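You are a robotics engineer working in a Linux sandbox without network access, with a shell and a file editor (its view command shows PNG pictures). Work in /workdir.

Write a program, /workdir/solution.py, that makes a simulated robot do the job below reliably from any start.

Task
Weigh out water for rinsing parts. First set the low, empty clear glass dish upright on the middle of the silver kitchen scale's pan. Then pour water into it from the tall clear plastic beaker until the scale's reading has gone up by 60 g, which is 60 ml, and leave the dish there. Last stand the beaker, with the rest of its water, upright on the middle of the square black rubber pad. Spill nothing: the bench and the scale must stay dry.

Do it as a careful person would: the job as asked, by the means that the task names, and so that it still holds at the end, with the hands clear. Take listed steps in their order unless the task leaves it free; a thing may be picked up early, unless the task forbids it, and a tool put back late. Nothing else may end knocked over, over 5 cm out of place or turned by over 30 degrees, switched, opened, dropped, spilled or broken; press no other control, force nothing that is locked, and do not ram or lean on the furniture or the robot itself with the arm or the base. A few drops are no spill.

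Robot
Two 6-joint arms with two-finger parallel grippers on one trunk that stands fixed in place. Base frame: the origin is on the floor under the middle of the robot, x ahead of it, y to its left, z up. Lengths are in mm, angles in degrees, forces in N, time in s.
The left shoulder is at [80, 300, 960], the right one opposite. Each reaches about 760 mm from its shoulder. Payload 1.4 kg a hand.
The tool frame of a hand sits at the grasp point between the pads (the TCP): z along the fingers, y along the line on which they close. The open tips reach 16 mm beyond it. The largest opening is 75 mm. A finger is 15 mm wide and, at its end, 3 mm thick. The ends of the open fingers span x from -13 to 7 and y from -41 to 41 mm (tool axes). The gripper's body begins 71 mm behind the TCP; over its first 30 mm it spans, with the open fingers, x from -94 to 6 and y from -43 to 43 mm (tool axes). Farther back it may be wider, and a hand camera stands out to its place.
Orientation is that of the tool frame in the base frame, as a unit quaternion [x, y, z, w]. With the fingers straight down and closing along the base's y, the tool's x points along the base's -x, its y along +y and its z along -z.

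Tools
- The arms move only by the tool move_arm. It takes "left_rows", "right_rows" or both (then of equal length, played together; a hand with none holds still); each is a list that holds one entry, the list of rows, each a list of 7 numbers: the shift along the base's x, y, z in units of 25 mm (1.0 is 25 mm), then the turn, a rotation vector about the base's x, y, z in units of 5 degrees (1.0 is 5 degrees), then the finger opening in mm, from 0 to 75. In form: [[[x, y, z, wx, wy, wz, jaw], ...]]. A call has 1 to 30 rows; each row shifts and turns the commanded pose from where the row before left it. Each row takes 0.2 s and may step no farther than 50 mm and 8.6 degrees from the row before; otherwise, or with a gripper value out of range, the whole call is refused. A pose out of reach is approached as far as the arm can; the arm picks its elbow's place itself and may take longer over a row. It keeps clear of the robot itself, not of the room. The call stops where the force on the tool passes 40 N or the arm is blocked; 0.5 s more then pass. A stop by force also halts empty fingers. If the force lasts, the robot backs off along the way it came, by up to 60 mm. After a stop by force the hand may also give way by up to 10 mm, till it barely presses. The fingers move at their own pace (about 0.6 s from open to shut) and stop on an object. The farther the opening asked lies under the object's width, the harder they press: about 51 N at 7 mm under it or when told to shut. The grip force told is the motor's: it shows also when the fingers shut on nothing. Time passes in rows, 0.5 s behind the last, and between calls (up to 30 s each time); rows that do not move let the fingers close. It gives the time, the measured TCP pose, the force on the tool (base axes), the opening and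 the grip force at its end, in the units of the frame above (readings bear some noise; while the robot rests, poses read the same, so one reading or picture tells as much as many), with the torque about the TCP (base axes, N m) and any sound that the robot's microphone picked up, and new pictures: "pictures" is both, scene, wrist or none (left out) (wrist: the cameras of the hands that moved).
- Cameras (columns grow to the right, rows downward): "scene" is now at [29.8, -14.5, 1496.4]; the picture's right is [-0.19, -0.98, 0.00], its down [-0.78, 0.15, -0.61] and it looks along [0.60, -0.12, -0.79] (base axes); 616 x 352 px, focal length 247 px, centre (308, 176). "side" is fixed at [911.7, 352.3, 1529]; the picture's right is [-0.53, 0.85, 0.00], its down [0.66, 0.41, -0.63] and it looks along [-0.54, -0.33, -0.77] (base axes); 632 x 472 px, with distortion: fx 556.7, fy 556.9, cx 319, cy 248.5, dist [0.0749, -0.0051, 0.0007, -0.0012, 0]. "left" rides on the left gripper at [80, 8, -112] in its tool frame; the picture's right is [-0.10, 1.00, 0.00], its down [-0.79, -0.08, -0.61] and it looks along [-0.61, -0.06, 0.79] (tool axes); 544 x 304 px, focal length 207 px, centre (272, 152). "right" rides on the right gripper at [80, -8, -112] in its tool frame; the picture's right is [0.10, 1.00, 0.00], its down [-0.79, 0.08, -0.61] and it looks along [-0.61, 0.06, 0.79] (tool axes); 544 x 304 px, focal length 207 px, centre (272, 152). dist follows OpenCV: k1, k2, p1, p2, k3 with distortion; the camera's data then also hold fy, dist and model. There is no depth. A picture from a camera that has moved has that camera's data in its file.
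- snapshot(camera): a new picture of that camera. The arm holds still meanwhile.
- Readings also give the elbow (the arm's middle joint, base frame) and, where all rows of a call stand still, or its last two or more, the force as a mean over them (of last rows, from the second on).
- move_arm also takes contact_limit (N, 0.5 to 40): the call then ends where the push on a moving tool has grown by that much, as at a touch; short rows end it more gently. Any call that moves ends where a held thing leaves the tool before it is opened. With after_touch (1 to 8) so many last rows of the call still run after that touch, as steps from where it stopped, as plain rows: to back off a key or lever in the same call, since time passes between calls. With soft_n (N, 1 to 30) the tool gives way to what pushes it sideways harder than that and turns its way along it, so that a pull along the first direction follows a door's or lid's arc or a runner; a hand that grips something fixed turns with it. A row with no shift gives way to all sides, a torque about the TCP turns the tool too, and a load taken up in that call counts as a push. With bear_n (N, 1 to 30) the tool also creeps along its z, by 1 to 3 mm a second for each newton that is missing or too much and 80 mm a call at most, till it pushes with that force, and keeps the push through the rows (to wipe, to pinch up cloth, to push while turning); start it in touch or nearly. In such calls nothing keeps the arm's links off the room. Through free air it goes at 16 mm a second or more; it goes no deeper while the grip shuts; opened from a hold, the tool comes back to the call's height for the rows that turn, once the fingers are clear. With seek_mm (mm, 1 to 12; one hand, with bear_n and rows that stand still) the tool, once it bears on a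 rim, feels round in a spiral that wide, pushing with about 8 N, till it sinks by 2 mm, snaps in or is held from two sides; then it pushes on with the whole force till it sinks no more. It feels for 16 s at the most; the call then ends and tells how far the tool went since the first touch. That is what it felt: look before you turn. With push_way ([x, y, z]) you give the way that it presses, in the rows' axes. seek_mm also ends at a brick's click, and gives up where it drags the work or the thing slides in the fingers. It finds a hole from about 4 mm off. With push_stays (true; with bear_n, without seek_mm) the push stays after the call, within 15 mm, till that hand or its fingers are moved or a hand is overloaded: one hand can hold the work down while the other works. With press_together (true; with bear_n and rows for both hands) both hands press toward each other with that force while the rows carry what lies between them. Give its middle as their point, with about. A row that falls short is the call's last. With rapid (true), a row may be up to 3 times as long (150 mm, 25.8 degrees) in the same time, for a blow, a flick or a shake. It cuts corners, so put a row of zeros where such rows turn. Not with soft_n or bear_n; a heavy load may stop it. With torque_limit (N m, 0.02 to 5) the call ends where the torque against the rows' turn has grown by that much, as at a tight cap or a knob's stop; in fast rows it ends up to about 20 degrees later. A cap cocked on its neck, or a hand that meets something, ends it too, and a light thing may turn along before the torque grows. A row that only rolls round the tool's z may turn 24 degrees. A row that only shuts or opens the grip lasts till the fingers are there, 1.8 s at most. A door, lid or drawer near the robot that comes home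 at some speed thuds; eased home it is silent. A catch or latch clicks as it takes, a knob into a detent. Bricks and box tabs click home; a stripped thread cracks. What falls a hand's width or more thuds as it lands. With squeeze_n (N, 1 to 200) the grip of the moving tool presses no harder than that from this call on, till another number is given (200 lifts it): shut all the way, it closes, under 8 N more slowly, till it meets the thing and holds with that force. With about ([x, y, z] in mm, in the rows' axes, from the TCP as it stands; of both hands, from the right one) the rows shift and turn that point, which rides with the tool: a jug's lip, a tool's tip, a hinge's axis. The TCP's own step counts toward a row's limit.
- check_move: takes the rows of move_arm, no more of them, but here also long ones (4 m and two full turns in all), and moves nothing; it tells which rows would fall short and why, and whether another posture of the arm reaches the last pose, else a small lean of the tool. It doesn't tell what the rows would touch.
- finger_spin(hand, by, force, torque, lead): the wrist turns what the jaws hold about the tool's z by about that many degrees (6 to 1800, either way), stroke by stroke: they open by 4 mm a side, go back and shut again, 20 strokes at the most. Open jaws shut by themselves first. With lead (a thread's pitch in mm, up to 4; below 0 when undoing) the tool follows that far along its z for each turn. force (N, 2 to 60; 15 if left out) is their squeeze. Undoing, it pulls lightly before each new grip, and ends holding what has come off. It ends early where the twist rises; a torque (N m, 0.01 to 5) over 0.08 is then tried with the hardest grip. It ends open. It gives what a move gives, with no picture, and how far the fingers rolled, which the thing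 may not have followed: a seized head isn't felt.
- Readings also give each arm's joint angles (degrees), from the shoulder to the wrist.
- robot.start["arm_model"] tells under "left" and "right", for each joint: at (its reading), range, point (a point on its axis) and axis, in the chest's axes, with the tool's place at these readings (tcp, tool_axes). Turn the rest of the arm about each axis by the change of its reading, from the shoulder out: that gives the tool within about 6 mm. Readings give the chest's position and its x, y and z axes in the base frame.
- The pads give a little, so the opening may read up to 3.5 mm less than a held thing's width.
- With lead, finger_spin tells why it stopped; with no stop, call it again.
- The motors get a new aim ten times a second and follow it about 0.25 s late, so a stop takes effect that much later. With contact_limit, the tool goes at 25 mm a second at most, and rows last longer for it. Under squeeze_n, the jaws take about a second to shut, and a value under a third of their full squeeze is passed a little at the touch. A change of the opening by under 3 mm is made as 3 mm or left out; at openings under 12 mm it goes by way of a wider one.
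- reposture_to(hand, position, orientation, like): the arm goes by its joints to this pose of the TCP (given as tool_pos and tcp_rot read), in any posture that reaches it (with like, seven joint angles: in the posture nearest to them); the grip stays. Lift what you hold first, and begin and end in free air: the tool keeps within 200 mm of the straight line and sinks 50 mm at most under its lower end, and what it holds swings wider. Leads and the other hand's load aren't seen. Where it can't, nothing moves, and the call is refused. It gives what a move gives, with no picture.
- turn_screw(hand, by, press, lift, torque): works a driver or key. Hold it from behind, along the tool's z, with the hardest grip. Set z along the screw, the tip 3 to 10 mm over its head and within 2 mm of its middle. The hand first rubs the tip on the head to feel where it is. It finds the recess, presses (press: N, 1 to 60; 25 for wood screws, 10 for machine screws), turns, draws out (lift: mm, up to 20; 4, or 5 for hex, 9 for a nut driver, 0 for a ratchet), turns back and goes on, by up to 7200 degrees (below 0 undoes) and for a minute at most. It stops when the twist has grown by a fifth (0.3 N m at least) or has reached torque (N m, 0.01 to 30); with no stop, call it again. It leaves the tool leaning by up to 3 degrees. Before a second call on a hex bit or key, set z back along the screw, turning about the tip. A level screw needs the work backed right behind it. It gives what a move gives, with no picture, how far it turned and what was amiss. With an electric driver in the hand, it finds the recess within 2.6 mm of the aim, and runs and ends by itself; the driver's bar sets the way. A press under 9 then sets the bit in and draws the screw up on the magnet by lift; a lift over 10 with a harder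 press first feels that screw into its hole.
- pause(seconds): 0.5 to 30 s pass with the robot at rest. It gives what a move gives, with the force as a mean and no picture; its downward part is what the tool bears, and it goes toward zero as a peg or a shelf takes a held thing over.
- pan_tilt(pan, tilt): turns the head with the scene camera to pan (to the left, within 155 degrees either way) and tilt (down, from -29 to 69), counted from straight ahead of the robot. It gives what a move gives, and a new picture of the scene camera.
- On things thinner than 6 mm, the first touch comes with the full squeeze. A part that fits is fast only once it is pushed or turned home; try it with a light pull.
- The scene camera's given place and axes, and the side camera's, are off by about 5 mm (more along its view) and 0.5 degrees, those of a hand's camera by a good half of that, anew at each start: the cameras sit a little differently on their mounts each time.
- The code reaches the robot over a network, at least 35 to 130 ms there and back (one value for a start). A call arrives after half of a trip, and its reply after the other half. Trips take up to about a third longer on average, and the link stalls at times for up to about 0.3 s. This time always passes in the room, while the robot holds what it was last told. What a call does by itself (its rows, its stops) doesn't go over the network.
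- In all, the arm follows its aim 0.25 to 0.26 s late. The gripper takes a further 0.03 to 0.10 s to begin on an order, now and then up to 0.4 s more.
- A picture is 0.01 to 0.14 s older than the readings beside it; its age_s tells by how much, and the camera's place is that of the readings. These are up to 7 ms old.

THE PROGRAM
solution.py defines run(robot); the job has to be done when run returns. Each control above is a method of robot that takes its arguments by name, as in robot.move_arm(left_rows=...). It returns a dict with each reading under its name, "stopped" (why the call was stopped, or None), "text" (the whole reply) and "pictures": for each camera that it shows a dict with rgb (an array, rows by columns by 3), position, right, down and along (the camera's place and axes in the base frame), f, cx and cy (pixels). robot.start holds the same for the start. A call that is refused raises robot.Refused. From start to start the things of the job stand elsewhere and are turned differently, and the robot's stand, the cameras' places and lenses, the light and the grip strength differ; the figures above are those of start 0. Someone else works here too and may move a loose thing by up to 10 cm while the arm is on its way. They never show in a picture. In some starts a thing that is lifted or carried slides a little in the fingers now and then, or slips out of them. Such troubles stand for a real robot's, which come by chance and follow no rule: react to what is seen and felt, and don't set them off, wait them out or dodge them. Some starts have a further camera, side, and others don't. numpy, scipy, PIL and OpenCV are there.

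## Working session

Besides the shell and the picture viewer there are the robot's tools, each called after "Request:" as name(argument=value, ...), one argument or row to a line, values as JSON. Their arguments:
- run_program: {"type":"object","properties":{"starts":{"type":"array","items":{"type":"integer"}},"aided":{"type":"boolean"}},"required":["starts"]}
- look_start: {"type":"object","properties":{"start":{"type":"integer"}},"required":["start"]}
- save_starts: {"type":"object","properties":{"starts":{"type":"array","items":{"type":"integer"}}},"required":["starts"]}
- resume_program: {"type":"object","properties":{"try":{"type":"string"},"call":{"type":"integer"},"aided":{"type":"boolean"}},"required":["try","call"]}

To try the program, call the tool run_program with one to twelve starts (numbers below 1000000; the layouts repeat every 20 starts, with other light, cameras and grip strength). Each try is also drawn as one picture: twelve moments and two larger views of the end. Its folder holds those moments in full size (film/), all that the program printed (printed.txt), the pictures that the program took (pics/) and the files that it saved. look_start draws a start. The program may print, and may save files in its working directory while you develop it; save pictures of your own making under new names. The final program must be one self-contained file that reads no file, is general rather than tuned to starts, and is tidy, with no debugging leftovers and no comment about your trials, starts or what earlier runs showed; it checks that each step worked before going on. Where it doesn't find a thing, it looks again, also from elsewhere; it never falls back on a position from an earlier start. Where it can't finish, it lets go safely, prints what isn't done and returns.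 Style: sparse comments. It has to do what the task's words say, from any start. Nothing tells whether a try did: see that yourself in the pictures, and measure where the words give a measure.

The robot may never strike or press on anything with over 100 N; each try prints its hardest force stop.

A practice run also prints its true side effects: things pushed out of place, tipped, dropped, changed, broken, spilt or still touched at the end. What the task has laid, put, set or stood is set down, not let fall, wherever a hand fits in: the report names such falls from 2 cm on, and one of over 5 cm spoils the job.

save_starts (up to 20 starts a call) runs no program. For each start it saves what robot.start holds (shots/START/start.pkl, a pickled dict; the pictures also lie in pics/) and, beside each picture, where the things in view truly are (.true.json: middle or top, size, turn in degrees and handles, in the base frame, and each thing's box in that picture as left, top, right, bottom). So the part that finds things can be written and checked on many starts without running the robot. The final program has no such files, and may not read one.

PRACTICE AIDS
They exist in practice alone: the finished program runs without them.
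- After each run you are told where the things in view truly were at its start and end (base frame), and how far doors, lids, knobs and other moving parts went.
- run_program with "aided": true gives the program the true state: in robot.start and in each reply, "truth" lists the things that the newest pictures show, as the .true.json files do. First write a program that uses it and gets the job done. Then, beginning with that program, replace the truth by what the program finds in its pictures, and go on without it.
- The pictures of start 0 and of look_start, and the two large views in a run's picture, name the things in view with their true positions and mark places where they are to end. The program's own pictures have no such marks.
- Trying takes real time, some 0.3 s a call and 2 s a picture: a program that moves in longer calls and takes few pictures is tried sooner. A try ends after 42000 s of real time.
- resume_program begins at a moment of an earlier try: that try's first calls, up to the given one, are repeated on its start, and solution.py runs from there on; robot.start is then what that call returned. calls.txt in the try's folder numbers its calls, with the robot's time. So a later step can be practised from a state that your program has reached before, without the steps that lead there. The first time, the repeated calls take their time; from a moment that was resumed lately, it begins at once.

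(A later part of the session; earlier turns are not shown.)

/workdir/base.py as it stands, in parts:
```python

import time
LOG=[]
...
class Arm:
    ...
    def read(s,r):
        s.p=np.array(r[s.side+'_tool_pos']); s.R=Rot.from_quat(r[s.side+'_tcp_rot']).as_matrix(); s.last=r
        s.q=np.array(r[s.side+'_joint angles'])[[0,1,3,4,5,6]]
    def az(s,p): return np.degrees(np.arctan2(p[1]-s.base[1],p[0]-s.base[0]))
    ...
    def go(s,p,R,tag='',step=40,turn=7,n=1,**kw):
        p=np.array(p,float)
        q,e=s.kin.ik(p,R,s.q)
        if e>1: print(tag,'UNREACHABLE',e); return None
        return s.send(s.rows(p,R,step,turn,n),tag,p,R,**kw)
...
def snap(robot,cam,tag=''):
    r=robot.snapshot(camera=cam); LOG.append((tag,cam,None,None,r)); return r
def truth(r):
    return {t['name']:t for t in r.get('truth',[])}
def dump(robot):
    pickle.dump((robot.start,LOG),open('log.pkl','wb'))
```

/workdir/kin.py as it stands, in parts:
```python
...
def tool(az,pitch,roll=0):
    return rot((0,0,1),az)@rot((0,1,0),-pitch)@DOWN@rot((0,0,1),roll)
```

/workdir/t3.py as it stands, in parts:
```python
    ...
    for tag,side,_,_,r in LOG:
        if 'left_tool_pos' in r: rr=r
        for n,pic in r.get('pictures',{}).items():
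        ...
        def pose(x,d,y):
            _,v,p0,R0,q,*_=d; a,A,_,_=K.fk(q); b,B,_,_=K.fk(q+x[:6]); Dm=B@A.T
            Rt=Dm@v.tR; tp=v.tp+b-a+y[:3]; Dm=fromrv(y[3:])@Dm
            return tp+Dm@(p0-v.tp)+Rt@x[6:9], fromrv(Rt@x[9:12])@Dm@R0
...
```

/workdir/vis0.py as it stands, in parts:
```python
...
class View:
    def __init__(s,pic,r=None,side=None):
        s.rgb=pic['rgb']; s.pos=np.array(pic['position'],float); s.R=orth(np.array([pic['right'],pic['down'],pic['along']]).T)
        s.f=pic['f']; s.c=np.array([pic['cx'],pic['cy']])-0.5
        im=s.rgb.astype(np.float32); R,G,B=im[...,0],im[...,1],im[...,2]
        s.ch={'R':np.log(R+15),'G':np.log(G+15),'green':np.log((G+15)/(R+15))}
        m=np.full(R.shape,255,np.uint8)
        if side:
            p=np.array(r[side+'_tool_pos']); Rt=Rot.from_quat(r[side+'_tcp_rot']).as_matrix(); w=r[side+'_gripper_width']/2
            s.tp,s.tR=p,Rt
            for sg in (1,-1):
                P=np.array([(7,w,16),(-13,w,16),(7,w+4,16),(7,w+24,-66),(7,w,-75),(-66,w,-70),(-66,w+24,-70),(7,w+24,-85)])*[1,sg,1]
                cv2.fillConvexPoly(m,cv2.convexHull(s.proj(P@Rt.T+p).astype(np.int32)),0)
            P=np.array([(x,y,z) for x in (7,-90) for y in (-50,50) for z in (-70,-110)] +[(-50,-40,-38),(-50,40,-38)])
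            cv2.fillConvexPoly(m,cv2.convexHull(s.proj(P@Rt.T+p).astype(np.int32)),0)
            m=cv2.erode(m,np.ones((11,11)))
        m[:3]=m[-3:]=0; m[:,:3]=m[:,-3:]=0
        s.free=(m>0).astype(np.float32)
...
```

```bash
cd /workdir; mkdir -p src; cat > src/a_geo.py <<'E'
"""Weigh 60 g of water from the beaker into the glass dish on the kitchen scale."""
import itertools
import time
from collections import namedtuple

import cv2
import numpy as np
from scipy.spatial.transform import Rotation

BENCH = 760.0
PAN_TOP = BENCH + 18.0
SCALE_SIZE, PAD_SIZE, MAT_SIZE = (220.0, 170.0), (150.0, 156.0), (160.0, 250.0)
PAN_MIDDLE = np.array([18.0, 0.0])
WANTED_G = 60
OPEN = 75.0

X, Y, Z = np.eye(3)
Pose = namedtuple("Pose", "p R")
Edge = namedtuple("Edge", "points tangents channel sign")
Vessel = namedtuple("Vessel", "name radius height")
DISH = Vessel("dish", 46.0, 60.0)
BEAKER = Vessel("beaker", 31.0, 95.0)


class GiveUp(Exception):
    pass


def turn(rotvec):
    return Rotation.from_rotvec(np.asarray(rotvec, float), degrees=True).as_matrix()


def turn_between(start, end):
    return Rotation.from_matrix(end @ start.T).as_rotvec(degrees=True)


def heading(degrees):
    return np.array([np.cos(np.radians(degrees)), np.sin(np.radians(degrees)), 0.0])


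def azimuth(vector):
    return float(np.degrees(np.arctan2(vector[1], vector[0])))


def tool_turn(yaw, pitch, roll=0.0):
    """Fingers toward the heading yaw, raised by pitch from straight down."""
    return turn(Z * yaw) @ turn(-Y * pitch) @ np.diag([-1.0, 1.0, -1.0]) @ turn(Z * roll)


def shifted(pose, shift):
    return Pose(pose.p + shift, pose.R)


def between(start, end, step=40.0, swing=7.0):
    rotvec = turn_between(start.R, end.R)
    count = int(np.ceil(max(np.linalg.norm(end.p - start.p) / step, np.linalg.norm(rotvec) / swing, 1e-6)))
    return [Pose(start.p + (end.p - start.p) * k / count, turn(rotvec * k / count) @ start.R)
            for k in range(1, count + 1)]


def along(poses, step=40.0, swing=7.0):
    return [p for a, b in zip(poses, poses[1:]) for p in between(a, b, step, swing)]


def jacobian(function, x, delta=0.01):
    base = function(x)
    return base, np.stack([(function(x + delta * e) - base) / delta for e in np.eye(len(x))], -1)


class Chain:
    """The six joints of one arm."""
    USED = [0, 1, 3, 4, 5, 6]

    def __init__(self, start, side):
        model = start["arm_model"][side]
        chest = np.array(start["chest position"], float)
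        self.home = np.array(model["at"])[self.USED]
        self.low, self.high = np.array(model["range"])[self.USED].T
        self.points = np.array(model["point"])[self.USED] + chest
        axes = np.array(model["axis"])[self.USED]
        self.axes = axes / np.linalg.norm(axes, axis=1, keepdims=True)
        self.tool = Pose(np.array(model["tcp"]) + chest,
                         Rotation.from_matrix(np.array(model["tool_axes"]).T).as_matrix())

    def links(self, q):
        R, t, points, axes = np.eye(3), np.zeros(3), [], []
        for point, axis, spin in zip(self.points, self.axes, turn(self.axes * (q - self.home)[:, None])):
            points.append(R @ point + t)
            axes.append(R @ axis)
            R, t = R @ spin, t + R @ (point - spin @ point)
        return Pose(R @ self.tool.p + t, R @ self.tool.R), np.array(points), np.array(axes)

    def forward(self, q):
        return self.links(q)[0]

    def inverse(self, pose, seed=None):
        wrist = pose.p + pose.R @ (self.tool.R.T @ (self.points[5] - self.tool.p))
        if np.linalg.norm(wrist - self.points[0]) > 640:
            return None
        if seed is None:
            seed = np.array([self.axes[0, 2] * azimuth(wrist - self.points[0]), 45, 75, 30, 90, 0])
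        q = np.array(seed, float)
        for _ in range(25):
            now, points, axes = self.links(q)
            error = np.r_[pose.p - now.p, 200 * np.radians(turn_between(now.R, pose.R))]
            if np.linalg.norm(error) < 0.1:
                return q
            J = np.vstack([np.cross(axes, now.p - points).T, 200 * axes.T])
            step = np.degrees(np.linalg.solve(J.T @ J + 20 * np.eye(6), J.T @ error))
            q = q + step * min(1.0, 25 / np.abs(step).max())
            q[2] = max(q[2], 16.0)
        return None


E
cat > src/b_view.py <<'E'
def sample(image, pixels):
    shape = pixels.shape[:-1]
    flat = pixels.reshape(-1, 2).astype(np.float32)
    rows = np.vstack([flat, np.zeros((-len(flat) % 1024 or 1024, 2), np.float32)[:1024 - len(flat) % 1024]])
    values = cv2.remap(image, rows.reshape(-1, 1024, 2), None, cv2.INTER_LINEAR)
    return values.reshape(-1, *image.shape[2:])[:len(flat)].reshape(shape + image.shape[2:])


class View:
    """A picture, its camera's pose and the part of it that the hand leaves free."""

    def __init__(self, picture):
        self.rgb = picture["rgb"].astype(np.float32)
        axes = np.array([picture["right"], picture["down"], picture["along"]]).T
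        self.camera = Pose(np.array(picture["position"], float), Rotation.from_matrix(axes).as_matrix())
        self.focal = picture["f"]
        self.centre = np.array([picture["cx"], picture["cy"]]) - 0.5
        red, green, _ = np.log(self.rgb + 15).transpose(2, 0, 1)
        self.channels = {"red": red, "green": green, "greenness": green - red}
        self.free = np.pad(np.ones(np.subtract(red.shape, 8), np.float32), 4)

    def project(self, points, camera=None):
        camera = camera or self.camera
        local = (points - camera.p) @ camera.R
        return self.centre + self.focal * local[..., :2] / np.maximum(local[..., 2:], 1e-3)

    def hide(self, points, margin=5, camera=None):
        outline = cv2.convexHull(self.project(points, camera).clip(-5000, 5000).astype(np.int32))
        cv2.fillConvexPoly(self.free, outline, 0)
        cv2.polylines(self.free, [outline], True, 0, 2 * margin)


def edge_normals(place, edge):
    pixels = place(edge.points)
    tangent = place(edge.points + edge.tangents) - pixels
    normal = np.stack([-tangent[..., 1], tangent[..., 0]], -1)
    return pixels, normal / (np.linalg.norm(normal, axis=-1, keepdims=True) + 1e-9)


def match_edge(view, place, edge, reach):
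    """Looks across each point of a model edge for the picture's edge."""
    pixels, normal = edge_normals(place, edge)
    offsets = np.arange(-reach - 1, reach + 1.01, 0.5)
    line = pixels[:, None] + normal[:, None] * offsets[:, None]
    side = normal[:, None, ::-1] * [-1, 1]
    profile = sum(sample(view.channels[edge.channel], line + k * side) for k in (-1, 0, 1)) / 3
    steps, offsets = edge.sign * (profile[:, :-4] - profile[:, 4:]), offsets[2:-2]
    best = np.argmax(steps * np.exp(-0.5 * (offsets / reach) ** 2), 1).clip(1, len(offsets) - 2)
    before, peak, after = (steps[np.arange(len(best)), best + k] for k in (-1, 0, 1))
    offset = offsets[best] + 0.5 * np.clip(0.5 * (before - after) / np.minimum(before - 2 * peak + after, -1e-6), -1, 1)
    seen = sample(view.free, pixels) > 0.99
    good = seen & (peak > 0.12)
    return edge.points[good], (pixels + normal * offset[:, None])[good], normal[good], seen.sum()


def fit_edges(view, place, edges, x, covariance, reaches=(6, 4, 3, 2, 2)):
    """Finds the x for which place(x, points) lies on the picture's edges; x has a zero-mean prior."""
    prior = np.linalg.inv(covariance)
    for reach in reaches:
        points, pixels, normals, seen = zip(*(match_edge(view, lambda p: place(x, p), e, reach) for e in edges))
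        points, pixels, normals = np.vstack(points), np.vstack(pixels), np.vstack(normals)
        for _ in range(3):
            error, J = jacobian(lambda v: ((place(v, points) - pixels) * normals).sum(1), x)
            weight = 1 / (1 + (error / (0.3 * reach)) ** 2) / 1.5 ** 2
            information = J.T @ (J * weight[:, None]) + prior
            x = x - np.linalg.solve(information, J.T @ (weight * error) + prior @ x)
    return x, np.linalg.inv(information), int((np.abs(error) < 1).sum()), int(sum(seen))


class Flat:
    """A flat, rectangular thing on the bench."""

    def __init__(self, size, corner, top, channel, sign):
        self.size, self.corner, self.top, self.channel, self.sign = np.array(size), corner, top, channel, sign
        self.xy, self.yaw = None, 0.0

    def to_world(self, local, x=(0, 0, 0)):
        local = np.asarray(local, float)
        flat = local[..., :2] @ turn(Z * (self.yaw + x[2]))[:2, :2].T + self.xy + x[:2]
        return np.concatenate([flat, np.full_like(flat[..., :1], self.top)], -1)

    def to_local(self, points):
        return (points[..., :2] - self.xy) @ turn(Z * self.yaw)[:2, :2]

    def outline(self):
        points, tangents = [], []
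        for k in range(4):
            depth, width = np.roll(self.size / 2, k)
            run = np.linspace(-1, 1, int(width / 4)) * (width - self.corner)
            points.append(np.outer(run, heading(90 * k + 90)) + depth * heading(90 * k))
            tangents.append(np.tile(heading(90 * k + 90), (len(run), 1)))
        return Edge(np.vstack(points), np.vstack(tangents), self.channel, self.sign)

    def edge(self):
        local = self.outline()
        return local._replace(points=self.to_world(local.points), tangents=local.tangents @ turn(Z * self.yaw).T)

    def refine(self, view, spread=10.0):
        x, _, good, seen = fit_edges(view, lambda v, p: view.project(self.to_world(p, v)), [self.outline()],
                                     np.zeros(3), np.diag([spread ** 2, spread ** 2, 25.0]), (3, 2, 2))
        if good < max(25, 0.5 * seen):
            return False
        self.xy, self.yaw = self.xy + x[:2], self.yaw + x[2]
        return True

    def search(self, view, likeness, yaws):
        """Slides the rectangle over a top view of how much each spot looks like this thing."""
        image = likeness(sample(view.rgb, view.project(bench_grid(self.top))) + 10).astype(np.float32)
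        cells = np.stack(np.meshgrid(*[np.arange(-45, 46) * CELL] * 2, indexing="ij"), -1)
        best = 0.55
        for yaw in yaws:
            beyond = (np.abs(cells @ turn(Z * yaw)[:2, :2]) - self.size / 2).max(-1)
            inside, around = beyond < 0, (beyond > 0) & (beyond < 16)
            score = cv2.filter2D(image, -1, inside / inside.sum() - around / around.sum(), borderType=cv2.BORDER_CONSTANT)
            if score.max() > best:
                best, self.yaw = score.max(), float(yaw)
                self.xy = bench_grid(0)[np.unravel_index(score.argmax(), score.shape)][:2]
        return best > 0.55 and self.refine(view)


CELL = 4.0
GRID_X, GRID_Y = np.arange(280, 960, CELL), np.arange(-760, 560, CELL)


def bench_grid(height):
    return np.stack(np.meshgrid(GRID_X, GRID_Y, [height], indexing="ij"), -1)[:, :, 0]


def looks_grey(rgb):
    return (rgb.min(-1) > 0.72 * rgb.max(-1)) & (rgb[..., 0] > 70)


def looks_black(rgb):
    return (rgb.max(-1) < 65) & (rgb[..., 1] < 1.25 * rgb[..., 0]) & (rgb[..., 0] < 1.2 * rgb[..., 2])


def looks_salmon(rgb):
    return (rgb[..., 0] > 1.15 * rgb[..., 1]) & (rgb[..., 0] > 130)


E
cat > e2.py <<'E'
import pickle
def run(robot):
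    L=Arm(robot,'left'); Rr=Arm(robot,'right'); T=truth(robot.start)
    try:
        L.go([400,400,1010],tool(16,60),'park'); snap(robot,'left','park')
        Rr.go([400,-420,1010],tool(-19,60),'park'); snap(robot,'right','park')
        r=robot.pan_tilt(pan=0,tilt=52); LOG.append(('scene','scene',None,None,r)); T.update(truth(r))
        pan=np.array(T['kitchen scale pan']['top']); dish=np.array(T['glass rinsing dish']['centre']); bk=np.array(T['plastic water beaker']['centre'])
        def look(A,tag,p,daz,pitch,roll=0):
            r=A.go(p,tool(A.az(p)+daz,pitch,roll),tag)
            snap(robot,A.side,tag)
        x,y=pan[:2]
        def u(a): return np.array([np.cos(np.radians(a)),np.sin(np.radians(a)),0])
        look(L,'l1',[x-110,y-70,980],0,25)
        p=dish-u(L.az(dish))*100; p[2]=930; look(L,'l2',p,0,38)
        L.go([400,400,1010],tool(16,60),'park2')
        look(Rr,'r1',[x-150,y-290,990],0,18)
        p=dish-u(Rr.az(dish))*80; p[2]=950; look(Rr,'r2',p,0,33)
        p=bk-u(Rr.az(bk))*40; p[2]=940; look(Rr,'r3',p,0,20)
        p=bk-u(Rr.az(bk))*70; p[2]=900; look(Rr,'r4',p,0,45)
        p=bk-u(Rr.az(bk))*65; p[2]=835; look(Rr,'r5',p,0,55)
    finally:
        dump(robot)
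E
sed -i 's/^import time$/import time\n_f=open("dbg.txt","w")\n_print=print\ndef print(*a): _print(*a,file=_f,flush=True)/' base.py; cat kin.py base.py e2.py > solution.py
```

```text
(no output)
```

Request:
run_program(
  starts=[2,4,7,8,10,13,16,17],
  aided=true,
)

```text
start 2: the program ran to its end; ended at 17 s after 18 calls; force stops 0; side effects: none; picture: runs/004_start2/film.png
truly, at the start (base frame, mm): glass rinsing dish middle [676.0, -130.0, 790.0], turned 90.0 degrees; kitchen scale pan top [638.0, 80.0, 778.0], turned -90.0 degrees; plastic water beaker middle [543.0, -278.0, 808.0], turned -135.0 degrees; black rubber pad middle [499.0, -116.0, 760.0], turned -171.0 degrees; steel parts dish middle [590.0, 320.0, 781.0], turned 180.0 degrees; salmon soldering mat middle [525.0, -448.0, 761.0], turned 180.0 degrees; kitchen scale tare button middle [534.0, 25.0, 779.0], slid to -0.0 (shut 0.0, open 2.0); square processor chip middle [480.0, -525.0, 763.0], turned -172.0 degrees; masking tape middle [570.0, 550.0, 772.0], turned 180.0 degrees
truly, at the end (base frame, mm): glass rinsing dish middle [676.0, -130.0, 790.0], turned 90.0 degrees; kitchen scale pan top [638.0, 80.0, 778.0], turned -90.0 degrees; plastic water beaker middle [543.0, -278.0, 808.0], turned -135.0 degrees; black rubber pad middle [499.0, -116.0, 760.0], turned -171.0 degrees; salmon soldering mat middle [525.0, -448.0, 761.0], turned 180.0 degrees; blue repaired board middle [550.0, -510.0, 764.0], turned -168.0 degrees; cut shield lid middle [590.0, -500.0, 763.0], turned -103.0 degrees; cotton bud pot middle [750.0, -230.0, 807.0], turned 180.0 degrees; red precision screwdriver middle [697.0, -475.0, 819.0], turned 180.0 degrees; shallow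 bench drawer middle [628.0, -452.0, 646.0], slid to 0.0 (shut 0.0, open 340.0); steel parts dish middle [590.0, 320.0, 781.0], turned 180.0 degrees; blue precision screwdriver middle [697.0, -503.0, 819.0], turned 180.0 degrees; kitchen scale tare button middle [534.0, 25.0, 779.0], slid to -0.0 (shut 0.0, open 2.0); black driver stand middle [695.0, -500.0, 781.0], turned 180.0 degrees; masking tape middle [570.0, 550.0, 772.0], turned 180.0 degrees; yellow precision screwdriver middle [697.0, -531.0, 819.0], turned 180.0 degrees
truly, parts that move: kitchen scale tare button slides from 0 (shut) to 2 (open) mm: -0 at the start, -0 to -0 on the way, -0 at the end; soldering heat knob turns from 0 (shut) to 90 (open) degrees: 0 at the start, 0 to 0 on the way, 0 at the end; shallow bench drawer slides from 0 (shut) to 340 (open) mm: 0 at the start, 0 to 0 on the way, 0 at the end

start 4: the program ran to its end; ended at 21 s after 20 calls; force stops 0; side effects: none; picture: runs/004_start4/film.png
truly, at the start (base frame, mm): glass rinsing dish middle [640.0, -92.0, 790.0], turned -20.0 degrees; kitchen scale pan top [588.0, 80.0, 778.0], turned -90.0 degrees; plastic water beaker middle [416.0, -242.0, 808.0], turned 104.0 degrees; black rubber pad middle [460.0, -100.0, 760.0], turned 180.0 degrees; steel parts dish middle [540.0, 320.0, 781.0], turned 180.0 degrees; salmon soldering mat middle [475.0, -448.0, 761.0], turned 180.0 degrees; kitchen scale tare button middle [484.0, 25.0, 779.0], slid to -0.0 (shut 0.0, open 2.0); black memory chip middle [452.0, -504.0, 763.0], turned -149.0 degrees; square processor chip middle [430.0, -525.0, 763.0], turned -172.0 degrees; masking tape middle [520.0, 550.0, 772.0], turned 180.0 degrees; blue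 repaired board middle [500.0, -510.0, 764.0], turned -168.0 degrees; kitchen scale middle [570.0, 80.0, 769.0], turned -90.0 degrees; cotton bud pot middle [700.0, -230.0, 807.0], turned 180.0 degrees; cut shield lid middle [540.0, -500.0, 763.0], turned -103.0 degrees
truly, at the end (base frame, mm): glass rinsing dish middle [640.0, -92.0, 790.0], turned -20.0 degrees; kitchen scale pan top [588.0, 80.0, 778.0], turned -90.0 degrees; plastic water beaker middle [416.0, -242.0, 808.0], turned 104.0 degrees; black rubber pad middle [460.0, -100.0, 760.0], turned 180.0 degrees; salmon soldering mat middle [475.0, -448.0, 761.0], turned 180.0 degrees; steel parts dish middle [540.0, 320.0, 781.0], turned 180.0 degrees; square processor chip middle [430.0, -525.0, 763.0], turned -172.0 degrees; masking tape middle [520.0, 550.0, 772.0], turned 180.0 degrees; blue repaired board middle [500.0, -510.0, 764.0], turned -168.0 degrees; kitchen scale tare button middle [484.0, 25.0, 779.0], slid to -0.0 (shut 0.0, open 2.0); cut shield lid middle [540.0, -500.0, 763.0], turned -103.0 degrees; cotton bud pot middle [700.0, -230.0, 807.0], turned 180.0 degrees; shallow bench drawer middle [578.0, -452.0, 646.0], slid to 0.0 (shut 0.0, open 340.0); red precision screwdriver middle [647.0, -475.0, 819.0], turned 180.0 degrees; blue precision screwdriver middle [647.0, -503.0, 819.0], turned 180.0 degrees; black driver stand middle [645.0, -500.0, 781.0], turned 180.0 degrees
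truly, parts that move: kitchen scale tare button slides from 0 (shut) to 2 (open) mm: -0 at the start, -0 to -0 on the way, -0 at the end; soldering heat knob turns from 0 (shut) to 90 (open) degrees: 0 at the start, 0 to 0 on the way, 0 at the end; shallow bench drawer slides from 0 (shut) to 340 (open) mm: 0 at the start, 0 to 0 on the way, 0 at the end

start 7: the program ran to its end; ended at 20 s after 19 calls; force stops 0; side effects: none; picture: runs/004_start7/film.png
truly, at the start (base frame, mm): glass rinsing dish middle [678.0, 3.0, 790.0], turned 96.0 degrees; kitchen scale pan top [638.0, 180.0, 778.0], turned -90.0 degrees; plastic water beaker middle [547.0, -123.0, 808.0], turned -118.0 degrees; black rubber pad middle [510.0, 0.0, 760.0], turned 180.0 degrees; kitchen scale tare button middle [534.0, 125.0, 779.0], slid to -0.0 (shut 0.0, open 2.0)
truly, at the end (base frame, mm): glass rinsing dish middle [678.0, 3.0, 790.0], turned 96.0 degrees; kitchen scale pan top [638.0, 180.0, 778.0], turned -90.0 degrees; plastic water beaker middle [547.0, -123.0, 808.0], turned -118.0 degrees; black rubber pad middle [510.0, 0.0, 760.0], turned 180.0 degrees; salmon soldering mat middle [525.0, -348.0, 761.0], turned 180.0 degrees; cotton bud pot middle [750.0, -130.0, 807.0], turned 180.0 degrees; kitchen scale tare button middle [534.0, 125.0, 779.0], slid to -0.0 (shut 0.0, open 2.0); blue repaired board middle [550.0, -410.0, 764.0], turned -168.0 degrees; cut shield lid middle [590.0, -400.0, 763.0], turned -103.0 degrees; square processor chip middle [480.0, -425.0, 763.0], turned -172.0 degrees; steel parts dish middle [590.0, 420.0, 781.0], turned 180.0 degrees; red precision screwdriver middle [697.0, -375.0, 819.0], turned 180.0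 degrees; shallow bench drawer middle [628.0, -352.0, 646.0], slid to 0.0 (shut 0.0, open 340.0); blue precision screwdriver middle [697.0, -403.0, 819.0], turned 180.0 degrees; black driver stand middle [695.0, -400.0, 781.0], turned 180.0 degrees; yellow precision screwdriver middle [697.0, -431.0, 819.0], turned 180.0 degrees
truly, parts that move: kitchen scale tare button slides from 0 (shut) to 2 (open) mm: -0 at the start, -0 to -0 on the way, -0 at the end; left mouse button slides from 0 (shut) to 1 (open) mm: -0 at the start, -0 to -0 on the way, -0 at the end; top bench drawer slides from 0 (shut) to 340 (open) mm: 0 at the start, 0 to 0 on the way, 0 at the end; shallow bench drawer slides from 0 (shut) to 340 (open) mm: 0 at the start, 0 to 0 on the way, 0 at the end

start 8: the program ran to its end; ended at 17 s after 18 calls; force stops 0; side effects: none; picture: runs/004_start8/film.png
truly, at the start (base frame, mm): glass rinsing dish middle [686.0, -64.0, 790.0], turned -82.0 degrees; kitchen scale pan top [638.0, 130.0, 778.0], turned -90.0 degrees; plastic water beaker middle [484.0, -195.0, 808.0], turned -97.0 degrees; black rubber pad middle [510.0, -50.0, 760.0], turned 180.0 degrees; kitchen scale tare button middle [534.0, 75.0, 779.0], slid to -0.0 (shut 0.0, open 2.0); kitchen scale middle [620.0, 130.0, 769.0], turned -90.0 degrees
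truly, at the end (base frame, mm): glass rinsing dish middle [686.0, -64.0, 790.0], turned -82.0 degrees; kitchen scale pan top [638.0, 130.0, 778.0], turned -90.0 degrees; plastic water beaker middle [484.0, -195.0, 808.0], turned -97.0 degrees; black rubber pad middle [510.0, -50.0, 760.0], turned 180.0 degrees; salmon soldering mat middle [525.0, -398.0, 761.0], turned 180.0 degrees; black memory chip middle [502.0, -454.0, 763.0], turned -149.0 degrees; square processor chip middle [480.0, -475.0, 763.0], turned -172.0 degrees; blue repaired board middle [550.0, -460.0, 764.0], turned -168.0 degrees; cut shield lid middle [590.0, -450.0, 763.0], turned -103.0 degrees; steel parts dish middle [590.0, 370.0, 781.0], turned 180.0 degrees; kitchen scale tare button middle [534.0, 75.0, 779.0], slid to -0.0 (shut 0.0, open 2.0); cotton bud pot middle [750.0, -180.0, 807.0], turned 180.0 degrees; shallow bench drawer middle [628.0, -402.0, 646.0], slid to 0.0 (shut 0.0, open 340.0); red precision screwdriver middle [697.0, -425.0, 819.0], turned 180.0 degrees; masking tape middle [570.0, 600.0, 772.0], turned 180.0 degrees; blue precision screwdriver middle [697.0, -453.0, 819.0], turned 180.0 degrees
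truly, parts that move: kitchen scale tare button slides from 0 (shut) to 2 (open) mm: -0 at the start, -0 to -0 on the way, -0 at the end; shallow bench drawer slides from 0 (shut) to 340 (open) mm: 0 at the start, 0 to 0 on the way, 0 at the end

start 10: the program ran to its end; ended at 16 s after 18 calls; force stops 0; side effects: none; picture: runs/004_start10/film.png
truly, at the start (base frame, mm): glass rinsing dish middle [678.0, -112.0, 790.0], turned 2.0 degrees; kitchen scale pan top [638.0, 80.0, 778.0], turned -90.0 degrees; plastic water beaker middle [522.0, -273.0, 808.0], turned 85.0 degrees; black rubber pad middle [510.0, -100.0, 760.0], turned 180.0 degrees; steel parts dish middle [590.0, 320.0, 781.0], turned 180.0 degrees; salmon soldering mat middle [525.0, -448.0, 761.0], turned 180.0 degrees; black memory chip middle [502.0, -504.0, 763.0], turned -149.0 degrees; square processor chip middle [480.0, -525.0, 763.0], turned -172.0 degrees; kitchen scale tare button middle [534.0, 25.0, 779.0], slid to -0.0 (shut 0.0, open 2.0); blue repaired board middle [550.0, -510.0, 764.0], turned -168.0 degrees; masking tape middle [570.0, 550.0, 772.0], turned 180.0 degrees
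truly, at the end (base frame, mm): glass rinsing dish middle [678.0, -112.0, 790.0], turned 2.0 degrees; kitchen scale pan top [638.0, 80.0, 778.0], turned -90.0 degrees; plastic water beaker middle [522.0, -273.0, 808.0], turned 85.0 degrees; black rubber pad middle [510.0, -100.0, 760.0], turned 180.0 degrees; salmon soldering mat middle [525.0, -448.0, 761.0], turned 180.0 degrees; black memory chip middle [502.0, -504.0, 763.0], turned -149.0 degrees; square processor chip middle [480.0, -525.0, 763.0], turned -172.0 degrees; blue repaired board middle [550.0, -510.0, 764.0], turned -168.0 degrees; cut shield lid middle [590.0, -500.0, 763.0], turned -103.0 degrees; cotton bud pot middle [750.0, -230.0, 807.0], turned 180.0 degrees; steel parts dish middle [590.0, 320.0, 781.0], turned 180.0 degrees; shallow bench drawer middle [628.0, -452.0, 646.0], slid to 0.0 (shut 0.0, open 340.0); red precision screwdriver middle [697.0, -475.0, 819.0], turned 180.0 degrees; kitchen scale tare button middle [534.0, 25.0, 779.0], slid to -0.0 (shut 0.0, open 2.0); masking tape middle [570.0, 550.0, 772.0], turned 180.0 degrees; blue precision screwdriver middle [697.0, -503.0, 819.0], turned 180.0 degrees
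truly, parts that move: kitchen scale tare button slides from 0 (shut) to 2 (open) mm: -0 at the start, -0 to -0 on the way, -0 at the end; soldering heat knob turns from 0 (shut) to 90 (open) degrees: 0 at the start, 0 to 0 on the way, 0 at the end; shallow bench drawer slides from 0 (shut) to 340 (open) mm: 0 at the start, 0 to 0 on the way, 0 at the end

start 13: the program ran to its end; ended at 15 s after 18 calls; force stops 0; side effects: none; picture: runs/004_start13/film.png
truly, at the start (base frame, mm): glass rinsing dish middle [681.0, -126.0, 790.0], turned -89.0 degrees; kitchen scale pan top [638.0, 80.0, 778.0], turned -90.0 degrees; plastic water beaker middle [571.0, -247.0, 808.0], turned -106.0 degrees; black rubber pad middle [510.0, -100.0, 760.0], turned 180.0 degrees; steel parts dish middle [590.0, 320.0, 781.0], turned 180.0 degrees; kitchen scale tare button middle [534.0, 25.0, 779.0], slid to -0.0 (shut 0.0, open 2.0); masking tape middle [570.0, 550.0, 772.0], turned 180.0 degrees
truly, at the end (base frame, mm): glass rinsing dish middle [681.0, -126.0, 790.0], turned -89.0 degrees; kitchen scale pan top [638.0, 80.0, 778.0], turned -90.0 degrees; plastic water beaker middle [571.0, -247.0, 808.0], turned -106.0 degrees; black rubber pad middle [510.0, -100.0, 760.0], turned 180.0 degrees; salmon soldering mat middle [525.0, -448.0, 761.0], turned 180.0 degrees; cotton bud pot middle [750.0, -230.0, 807.0], turned 180.0 degrees; black memory chip middle [502.0, -504.0, 763.0], turned -149.0 degrees; blue repaired board middle [550.0, -510.0, 764.0], turned -168.0 degrees; cut shield lid middle [590.0, -500.0, 763.0], turned -103.0 degrees; square processor chip middle [480.0, -525.0, 763.0], turned -172.0 degrees; kitchen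 scale tare button middle [534.0, 25.0, 779.0], slid to -0.0 (shut 0.0, open 2.0); red precision screwdriver middle [697.0, -475.0, 819.0], turned 180.0 degrees; steel parts dish middle [590.0, 320.0, 781.0], turned 180.0 degrees; shallow bench drawer middle [628.0, -452.0, 646.0], slid to 0.0 (shut 0.0, open 340.0); blue precision screwdriver middle [697.0, -503.0, 819.0], turned 180.0 degrees; black driver stand middle [695.0, -500.0, 781.0], turned 180.0 degrees
truly, parts that move: kitchen scale tare button slides from 0 (shut) to 2 (open) mm: -0 at the start, -0 to -0 on the way, -0 at the end; soldering heat knob turns from 0 (shut) to 90 (open) degrees: 0 at the start, 0 to 0 on the way, 0 at the end; shallow bench drawer slides from 0 (shut) to 340 (open) mm: 0 at the start, 0 to 0 on the way, 0 at the end

start 16: the program ran to its end; ended at 19 s after 19 calls; force stops 0; side effects: none; picture: runs/004_start16/film.png
truly, at the start (base frame, mm): glass rinsing dish middle [648.0, -158.0, 790.0], turned 7.0 degrees; kitchen scale pan top [638.0, 130.0, 778.0], turned -90.0 degrees; plastic water beaker middle [496.0, -189.0, 808.0], turned 28.0 degrees; black rubber pad middle [508.0, -62.0, 760.0], turned 3.0 degrees; steel parts dish middle [590.0, 370.0, 781.0], turned 180.0 degrees; kitchen scale tare button middle [534.0, 75.0, 779.0], slid to -0.0 (shut 0.0, open 2.0); salmon soldering mat middle [525.0, -398.0, 761.0], turned 180.0 degrees; square processor chip middle [480.0, -475.0, 763.0], turned -172.0 degrees; kitchen scale middle [620.0, 130.0, 769.0], turned -90.0 degrees
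truly, at the end (base frame, mm): glass rinsing dish middle [648.0, -158.0, 790.0], turned 7.0 degrees; kitchen scale pan top [638.0, 130.0, 778.0], turned -90.0 degrees; plastic water beaker middle [496.0, -189.0, 808.0], turned 28.0 degrees; black rubber pad middle [508.0, -62.0, 760.0], turned 3.0 degrees; salmon soldering mat middle [525.0, -398.0, 761.0], turned 180.0 degrees; square processor chip middle [480.0, -475.0, 763.0], turned -172.0 degrees; blue repaired board middle [550.0, -460.0, 764.0], turned -168.0 degrees; cut shield lid middle [590.0, -450.0, 763.0], turned -103.0 degrees; kitchen scale tare button middle [534.0, 75.0, 779.0], slid to -0.0 (shut 0.0, open 2.0); steel parts dish middle [590.0, 370.0, 781.0], turned 180.0 degrees; cotton bud pot middle [750.0, -180.0, 807.0], turned 180.0 degrees; shallow bench drawer middle [628.0, -402.0, 646.0], slid to 0.0 (shut 0.0, open 340.0); red precision screwdriver middle [697.0, -425.0, 819.0], turned 180.0 degrees; black driver stand middle [695.0, -450.0, 781.0], turned 180.0 degrees; blue precision screwdriver middle [697.0, -453.0, 819.0], turned 180.0 degrees; masking tape middle [570.0, 600.0, 772.0], turned 180.0 degrees
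truly, parts that move: kitchen scale tare button slides from 0 (shut) to 2 (open) mm: -0 at the start, -0 to -0 on the way, -0 at the end; soldering heat knob turns from 0 (shut) to 90 (open) degrees: 0 at the start, 0 to 0 on the way, 0 at the end; shallow bench drawer slides from 0 (shut) to 340 (open) mm: 0 at the start, 0 to 0 on the way, 0 at the end

start 17: the program ran to its end; ended at 14 s after 16 calls; force stops 0; side effects: none; picture: runs/004_start17/film.png
truly, at the start (base frame, mm): glass rinsing dish middle [698.0, -57.0, 790.0], turned 80.0 degrees; kitchen scale pan top [688.0, 130.0, 778.0], turned -90.0 degrees; plastic water beaker middle [514.0, -230.0, 808.0], turned -20.0 degrees; black rubber pad middle [560.0, -50.0, 760.0], turned 180.0 degrees; steel parts dish middle [640.0, 370.0, 781.0], turned 180.0 degrees; kitchen scale tare button middle [584.0, 75.0, 779.0], slid to -0.0 (shut 0.0, open 2.0)
truly, at the end (base frame, mm): glass rinsing dish middle [698.0, -57.0, 790.0], turned 80.0 degrees; kitchen scale pan top [688.0, 130.0, 778.0], turned -90.0 degrees; plastic water beaker middle [514.0, -230.0, 808.0], turned -20.0 degrees; black rubber pad middle [560.0, -50.0, 760.0], turned 180.0 degrees; salmon soldering mat middle [575.0, -398.0, 761.0], turned 180.0 degrees; tiny power chip middle [518.0, -450.0, 763.0], turned -126.0 degrees; black memory chip middle [552.0, -454.0, 763.0], turned -149.0 degrees; blue repaired board middle [600.0, -460.0, 764.0], turned -168.0 degrees; cut shield lid middle [640.0, -450.0, 763.0], turned -103.0 degrees; steel parts dish middle [640.0, 370.0, 781.0], turned 180.0 degrees; kitchen scale tare button middle [584.0, 75.0, 779.0], slid to -0.0 (shut 0.0, open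 2.0); shallow bench drawer middle [678.0, -402.0, 646.0], slid to 0.0 (shut 0.0, open 340.0); red precision screwdriver middle [747.0, -425.0, 819.0], turned 180.0 degrees; cotton bud pot middle [800.0, -180.0, 807.0], turned 180.0 degrees; blue precision screwdriver middle [747.0, -453.0, 819.0], turned 180.0 degrees; masking tape middle [620.0, 600.0, 772.0], turned 180.0 degrees
truly, parts that move: kitchen scale tare button slides from 0 (shut) to 2 (open) mm: -0 at the start, -0 to -0 on the way, -0 at the end; shallow bench drawer slides from 0 (shut) to 340 (open) mm: 0 at the start, 0 to 0 on the way, 0 at the end
```

```bash
cd /workdir; cat > t4.py <<'E'
import pickle,glob,numpy as np,cv2
ims={'left':[],'right':[]}
for run in sorted(glob.glob('runs/004_*')):
    st,LOG=pickle.load(open(run+'/log.pkl','rb'))
    for tag,side,_,_,r in LOG:
        if tag=='park' and r.get('pictures'): ims[side].append(r['pictures'][side]['rgb'])
o=[]
for im in (ims['left'][1],ims['right'][3]):
    c=cv2.resize(im[100:260,100:440],None,fx=3,fy=3,interpolation=cv2.INTER_CUBIC); o.append(c)
cv2.imwrite('v/a.png',np.vstack(o)[...,::-1])
E
python3 t4.py
```

```text
(no output)
```

View /workdir/v/a.png

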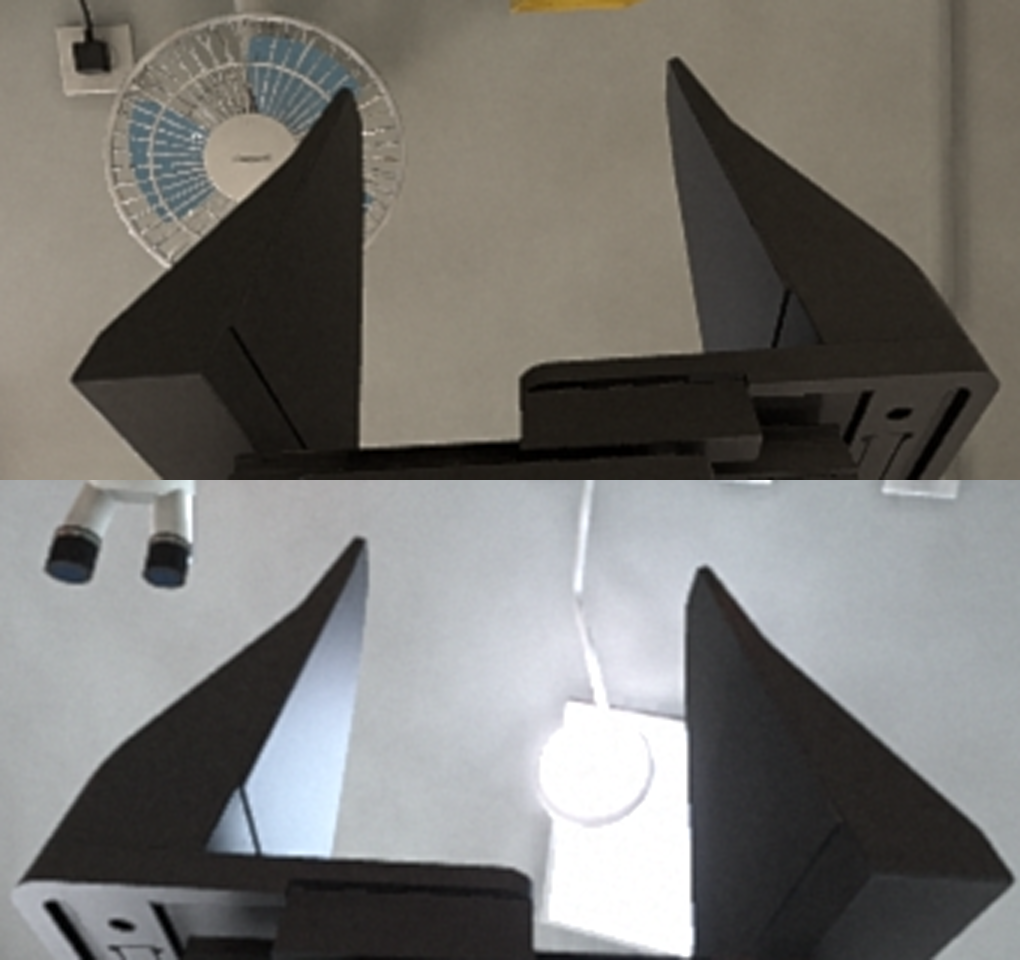

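```bash
cd /workdir; cat > t5.py <<'E'
exec(open('src/a_geo.py').read()+open('src/b_view.py').read())
import pickle,glob
np.set_printoptions(precision=1,suppress=True,linewidth=200)
V=[]
for run in sorted(glob.glob('runs/004_*')):
    st,LOG=pickle.load(open(run+'/log.pkl','rb'))
    for tag,side,_,_,r in LOG:
        if 'left_tool_pos' in r: rr=r
        if tag=='park' and r.get('pictures'):
            v=View(r['pictures'][side]); p=np.array(rr[side+'_tool_pos']); R=Rotation.from_quat(rr[side+'_tcp_rot']).as_matrix()
            v.camera=Pose(R.T@(v.camera.p-p),R.T@v.camera.R); V.append((side,v))
for s in ('left','right'):
    print(s,np.mean([v.camera.p for n,v in V if n==s],0),np.std([v.camera.p for n,v in V if n==s],0),np.mean([v.camera.R for n,v in V if n==s],0).round(4).tolist())
v=V[7][1]
def bp(u,axis,val):
    d=v.camera.R@np.r_[(np.array(u)-v.centre)/v.focal,1]; return v.camera.p+d*(val-v.camera.p[axis])/d[axis]
print([bp(u,0,6.5) for u in [(217.5,120),(200.7,141),(135,194),(106,235)]],[bp(u,1,-37.5) for u in [(222,138),(210.7,225)]])
m0=np.r_[[(-bp(u,0,6.5)[1],bp(u,0,6.5)[2]) for u in [(217.5,120),(200.7,141),(135,194),(106,235)]]].ravel()
m0=np.r_[m0,np.ravel([bp(u,1,-37.5)[[0,2]] for u in [(222,138),(210.7,225)]])]
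def edges(m):
    o=np.c_[[6.5]*4,m[:8].reshape(4,2)]; i=np.array([[m[8],37.5,m[9]],[m[10],37.5,m[11]]]); E=[]
    for sg in (1,-1):
        for a,b,n in [(o[0],o[1],10),(o[1],o[2],14),(o[2],o[3],6),(i[1],i[0],14)]:
            a=a*[1,sg,1]; b=b*[1,sg,1]
            E.append(Edge(a+np.linspace(.1,.9,n)[:,None]*(b-a),np.tile(-sg*(b-a)/np.linalg.norm(b-a),(n,1)),'green',-1))
    return E
cam=lambda v,x:Pose(v.camera.p+x[:3],turn(x[3:6])@v.camera.R)
from scipy.optimize import least_squares
m=m0.copy(); xs=np.zeros((len(V),6)); C=np.diag([2.5**2]*3+[.25**2]*3)
for it in range(4):
    M=[]
    for k,(s,v) in enumerate(V):
        xs[k],cov,g,n=fit_edges(v,lambda x,p:v.project(p,cam(v,x)),edges(m),xs[k],C,(10,6,4,3,2,2))
        if it==3: print(s,xs[k],g,n,np.sqrt(np.diag(cov))[:3])
        mm=[]
        for j,e in enumerate(edges(m)):
            P,U,N,_=match_edge(v,lambda p:v.project(p,cam(v,xs[k])),e,3); idx=[np.argmin(np.linalg.norm(e.points-p,axis=1)) for p in P]; mm.append((idx,U,N))
        M.append(mm)
    def res(z):
        E=edges(z[:12]); x=z[12:].reshape(-1,6)
        return np.concatenate([(z[:12]-m0)/5,(x/np.sqrt(np.diag(C))).ravel()]+[((v.project(E[j].points[idx],cam(v,x[k]))-U)*N).sum(1) for k,(s,v) in enumerate(V) for j,(idx,U,N) in enumerate(M[k]) if len(idx)])
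    z=least_squares(res,np.r_[m,xs.ravel()],loss='soft_l1',max_nfev=5).x; m=z[:12]; xs=z[12:].reshape(-1,6); print(m)
E
python3 t5.py
```

```text
left [  80.1    8.2 -112.2] [0.3 0.2 0.1] [[-0.0965, -0.7873, -0.609], [0.9953, -0.0759, -0.0597], [0.0007, -0.6119, 0.7909]]
right [  80.    -8.2 -111.8] [0.2 0.1 0.2] [[0.098, -0.787, -0.6092], [0.9952, 0.0781, 0.0592], [0.0009, -0.612, 0.7908]]
[array([  6.5, -38.3,  14.4]), array([  6.5, -42.8, -11.5]), array([  6.5, -59.2, -53.3]), array([  6.5, -59.7, -72. ])] [array([-13.5, -37.5,  21.9]), array([-51.9, -37.5, -29.3])]
[ 37.9  14.4  43.  -13.9  59.  -52.3  58.7 -72.1  -7.3  17.3 -43.  -36. ]
[  38.9   16.    44.3  -13.    60.5  -51.5   59.5 -123.    -5.8   16.4  -39.3  -32.1]
[ 39.3  14.9  44.3 -12.8  60.9 -52.   59.8 -74.3  -4.4  17.9 -39.8 -33.2]
left [ 1.  -0.9 -2.2 -0.  -0.   0.1] 81 88 [0.4 0.6 0.8]
right [ 3.5 -1.1 -0.5  0.   0.1 -0. ] 75 88 [0.4 0.6 0.9]
left [-0.7  0.6 -0.6 -0.1 -0.   0.1] 80 88 [0.4 0.6 0.8]
right [ 1.7  0.3  3.1  0.   0.  -0. ] 74 88 [0.4 0.6 0.8]
left [ 4.7 -1.6  1.6 -0.1  0.1  0.1] 80 88 [0.4 0.6 0.8]
right [ 0.5  2.8  0.7 -0.1 -0.  -0.1] 77 88 [0.4 0.6 0.8]
left [-3.  -3.3  4.4  0.  -0.   0.1] 80 88 [0.4 0.6 0.8]
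right [-4.  -3.1  3.8 -0.  -0.   0.1] 71 88 [0.4 0.6 0.9]
left [-0.5 -1.4 -1.2 -0.1  0.   0.1] 80 88 [0.4 0.6 0.8]
right [ 0.7  0.7 -0.2  0.   0.1 -0.1] 70 88 [0.4 0.6 0.9]
left [ 0.8 -0.7 -1.2 -0.   0.   0. ] 79 88 [0.4 0.6 0.8]
right [ 2.3  0.4 -3.2 -0.1  0.   0. ] 73 88 [0.5 0.6 0.9]
left [ 0.9  2.1  1.3  0.  -0.  -0. ] 80 88 [0.4 0.6 0.8]
right [-3.5 -0.6  0.8  0.  -0.   0. ] 71 88 [0.4 0.6 0.9]
left [-0.9 -0.  -0.4 -0.  -0.   0. ] 79 88 [0.4 0.6 0.8]
right [ 2.2 -1.2 -0.8 -0.   0.   0. ] 73 88 [0.4 0.6 0.9]
[ 38.9  15.8  44.1 -12.9  60.6 -52.   60.  -75.5  -4.5  17.9 -40.5 -33.5]
```

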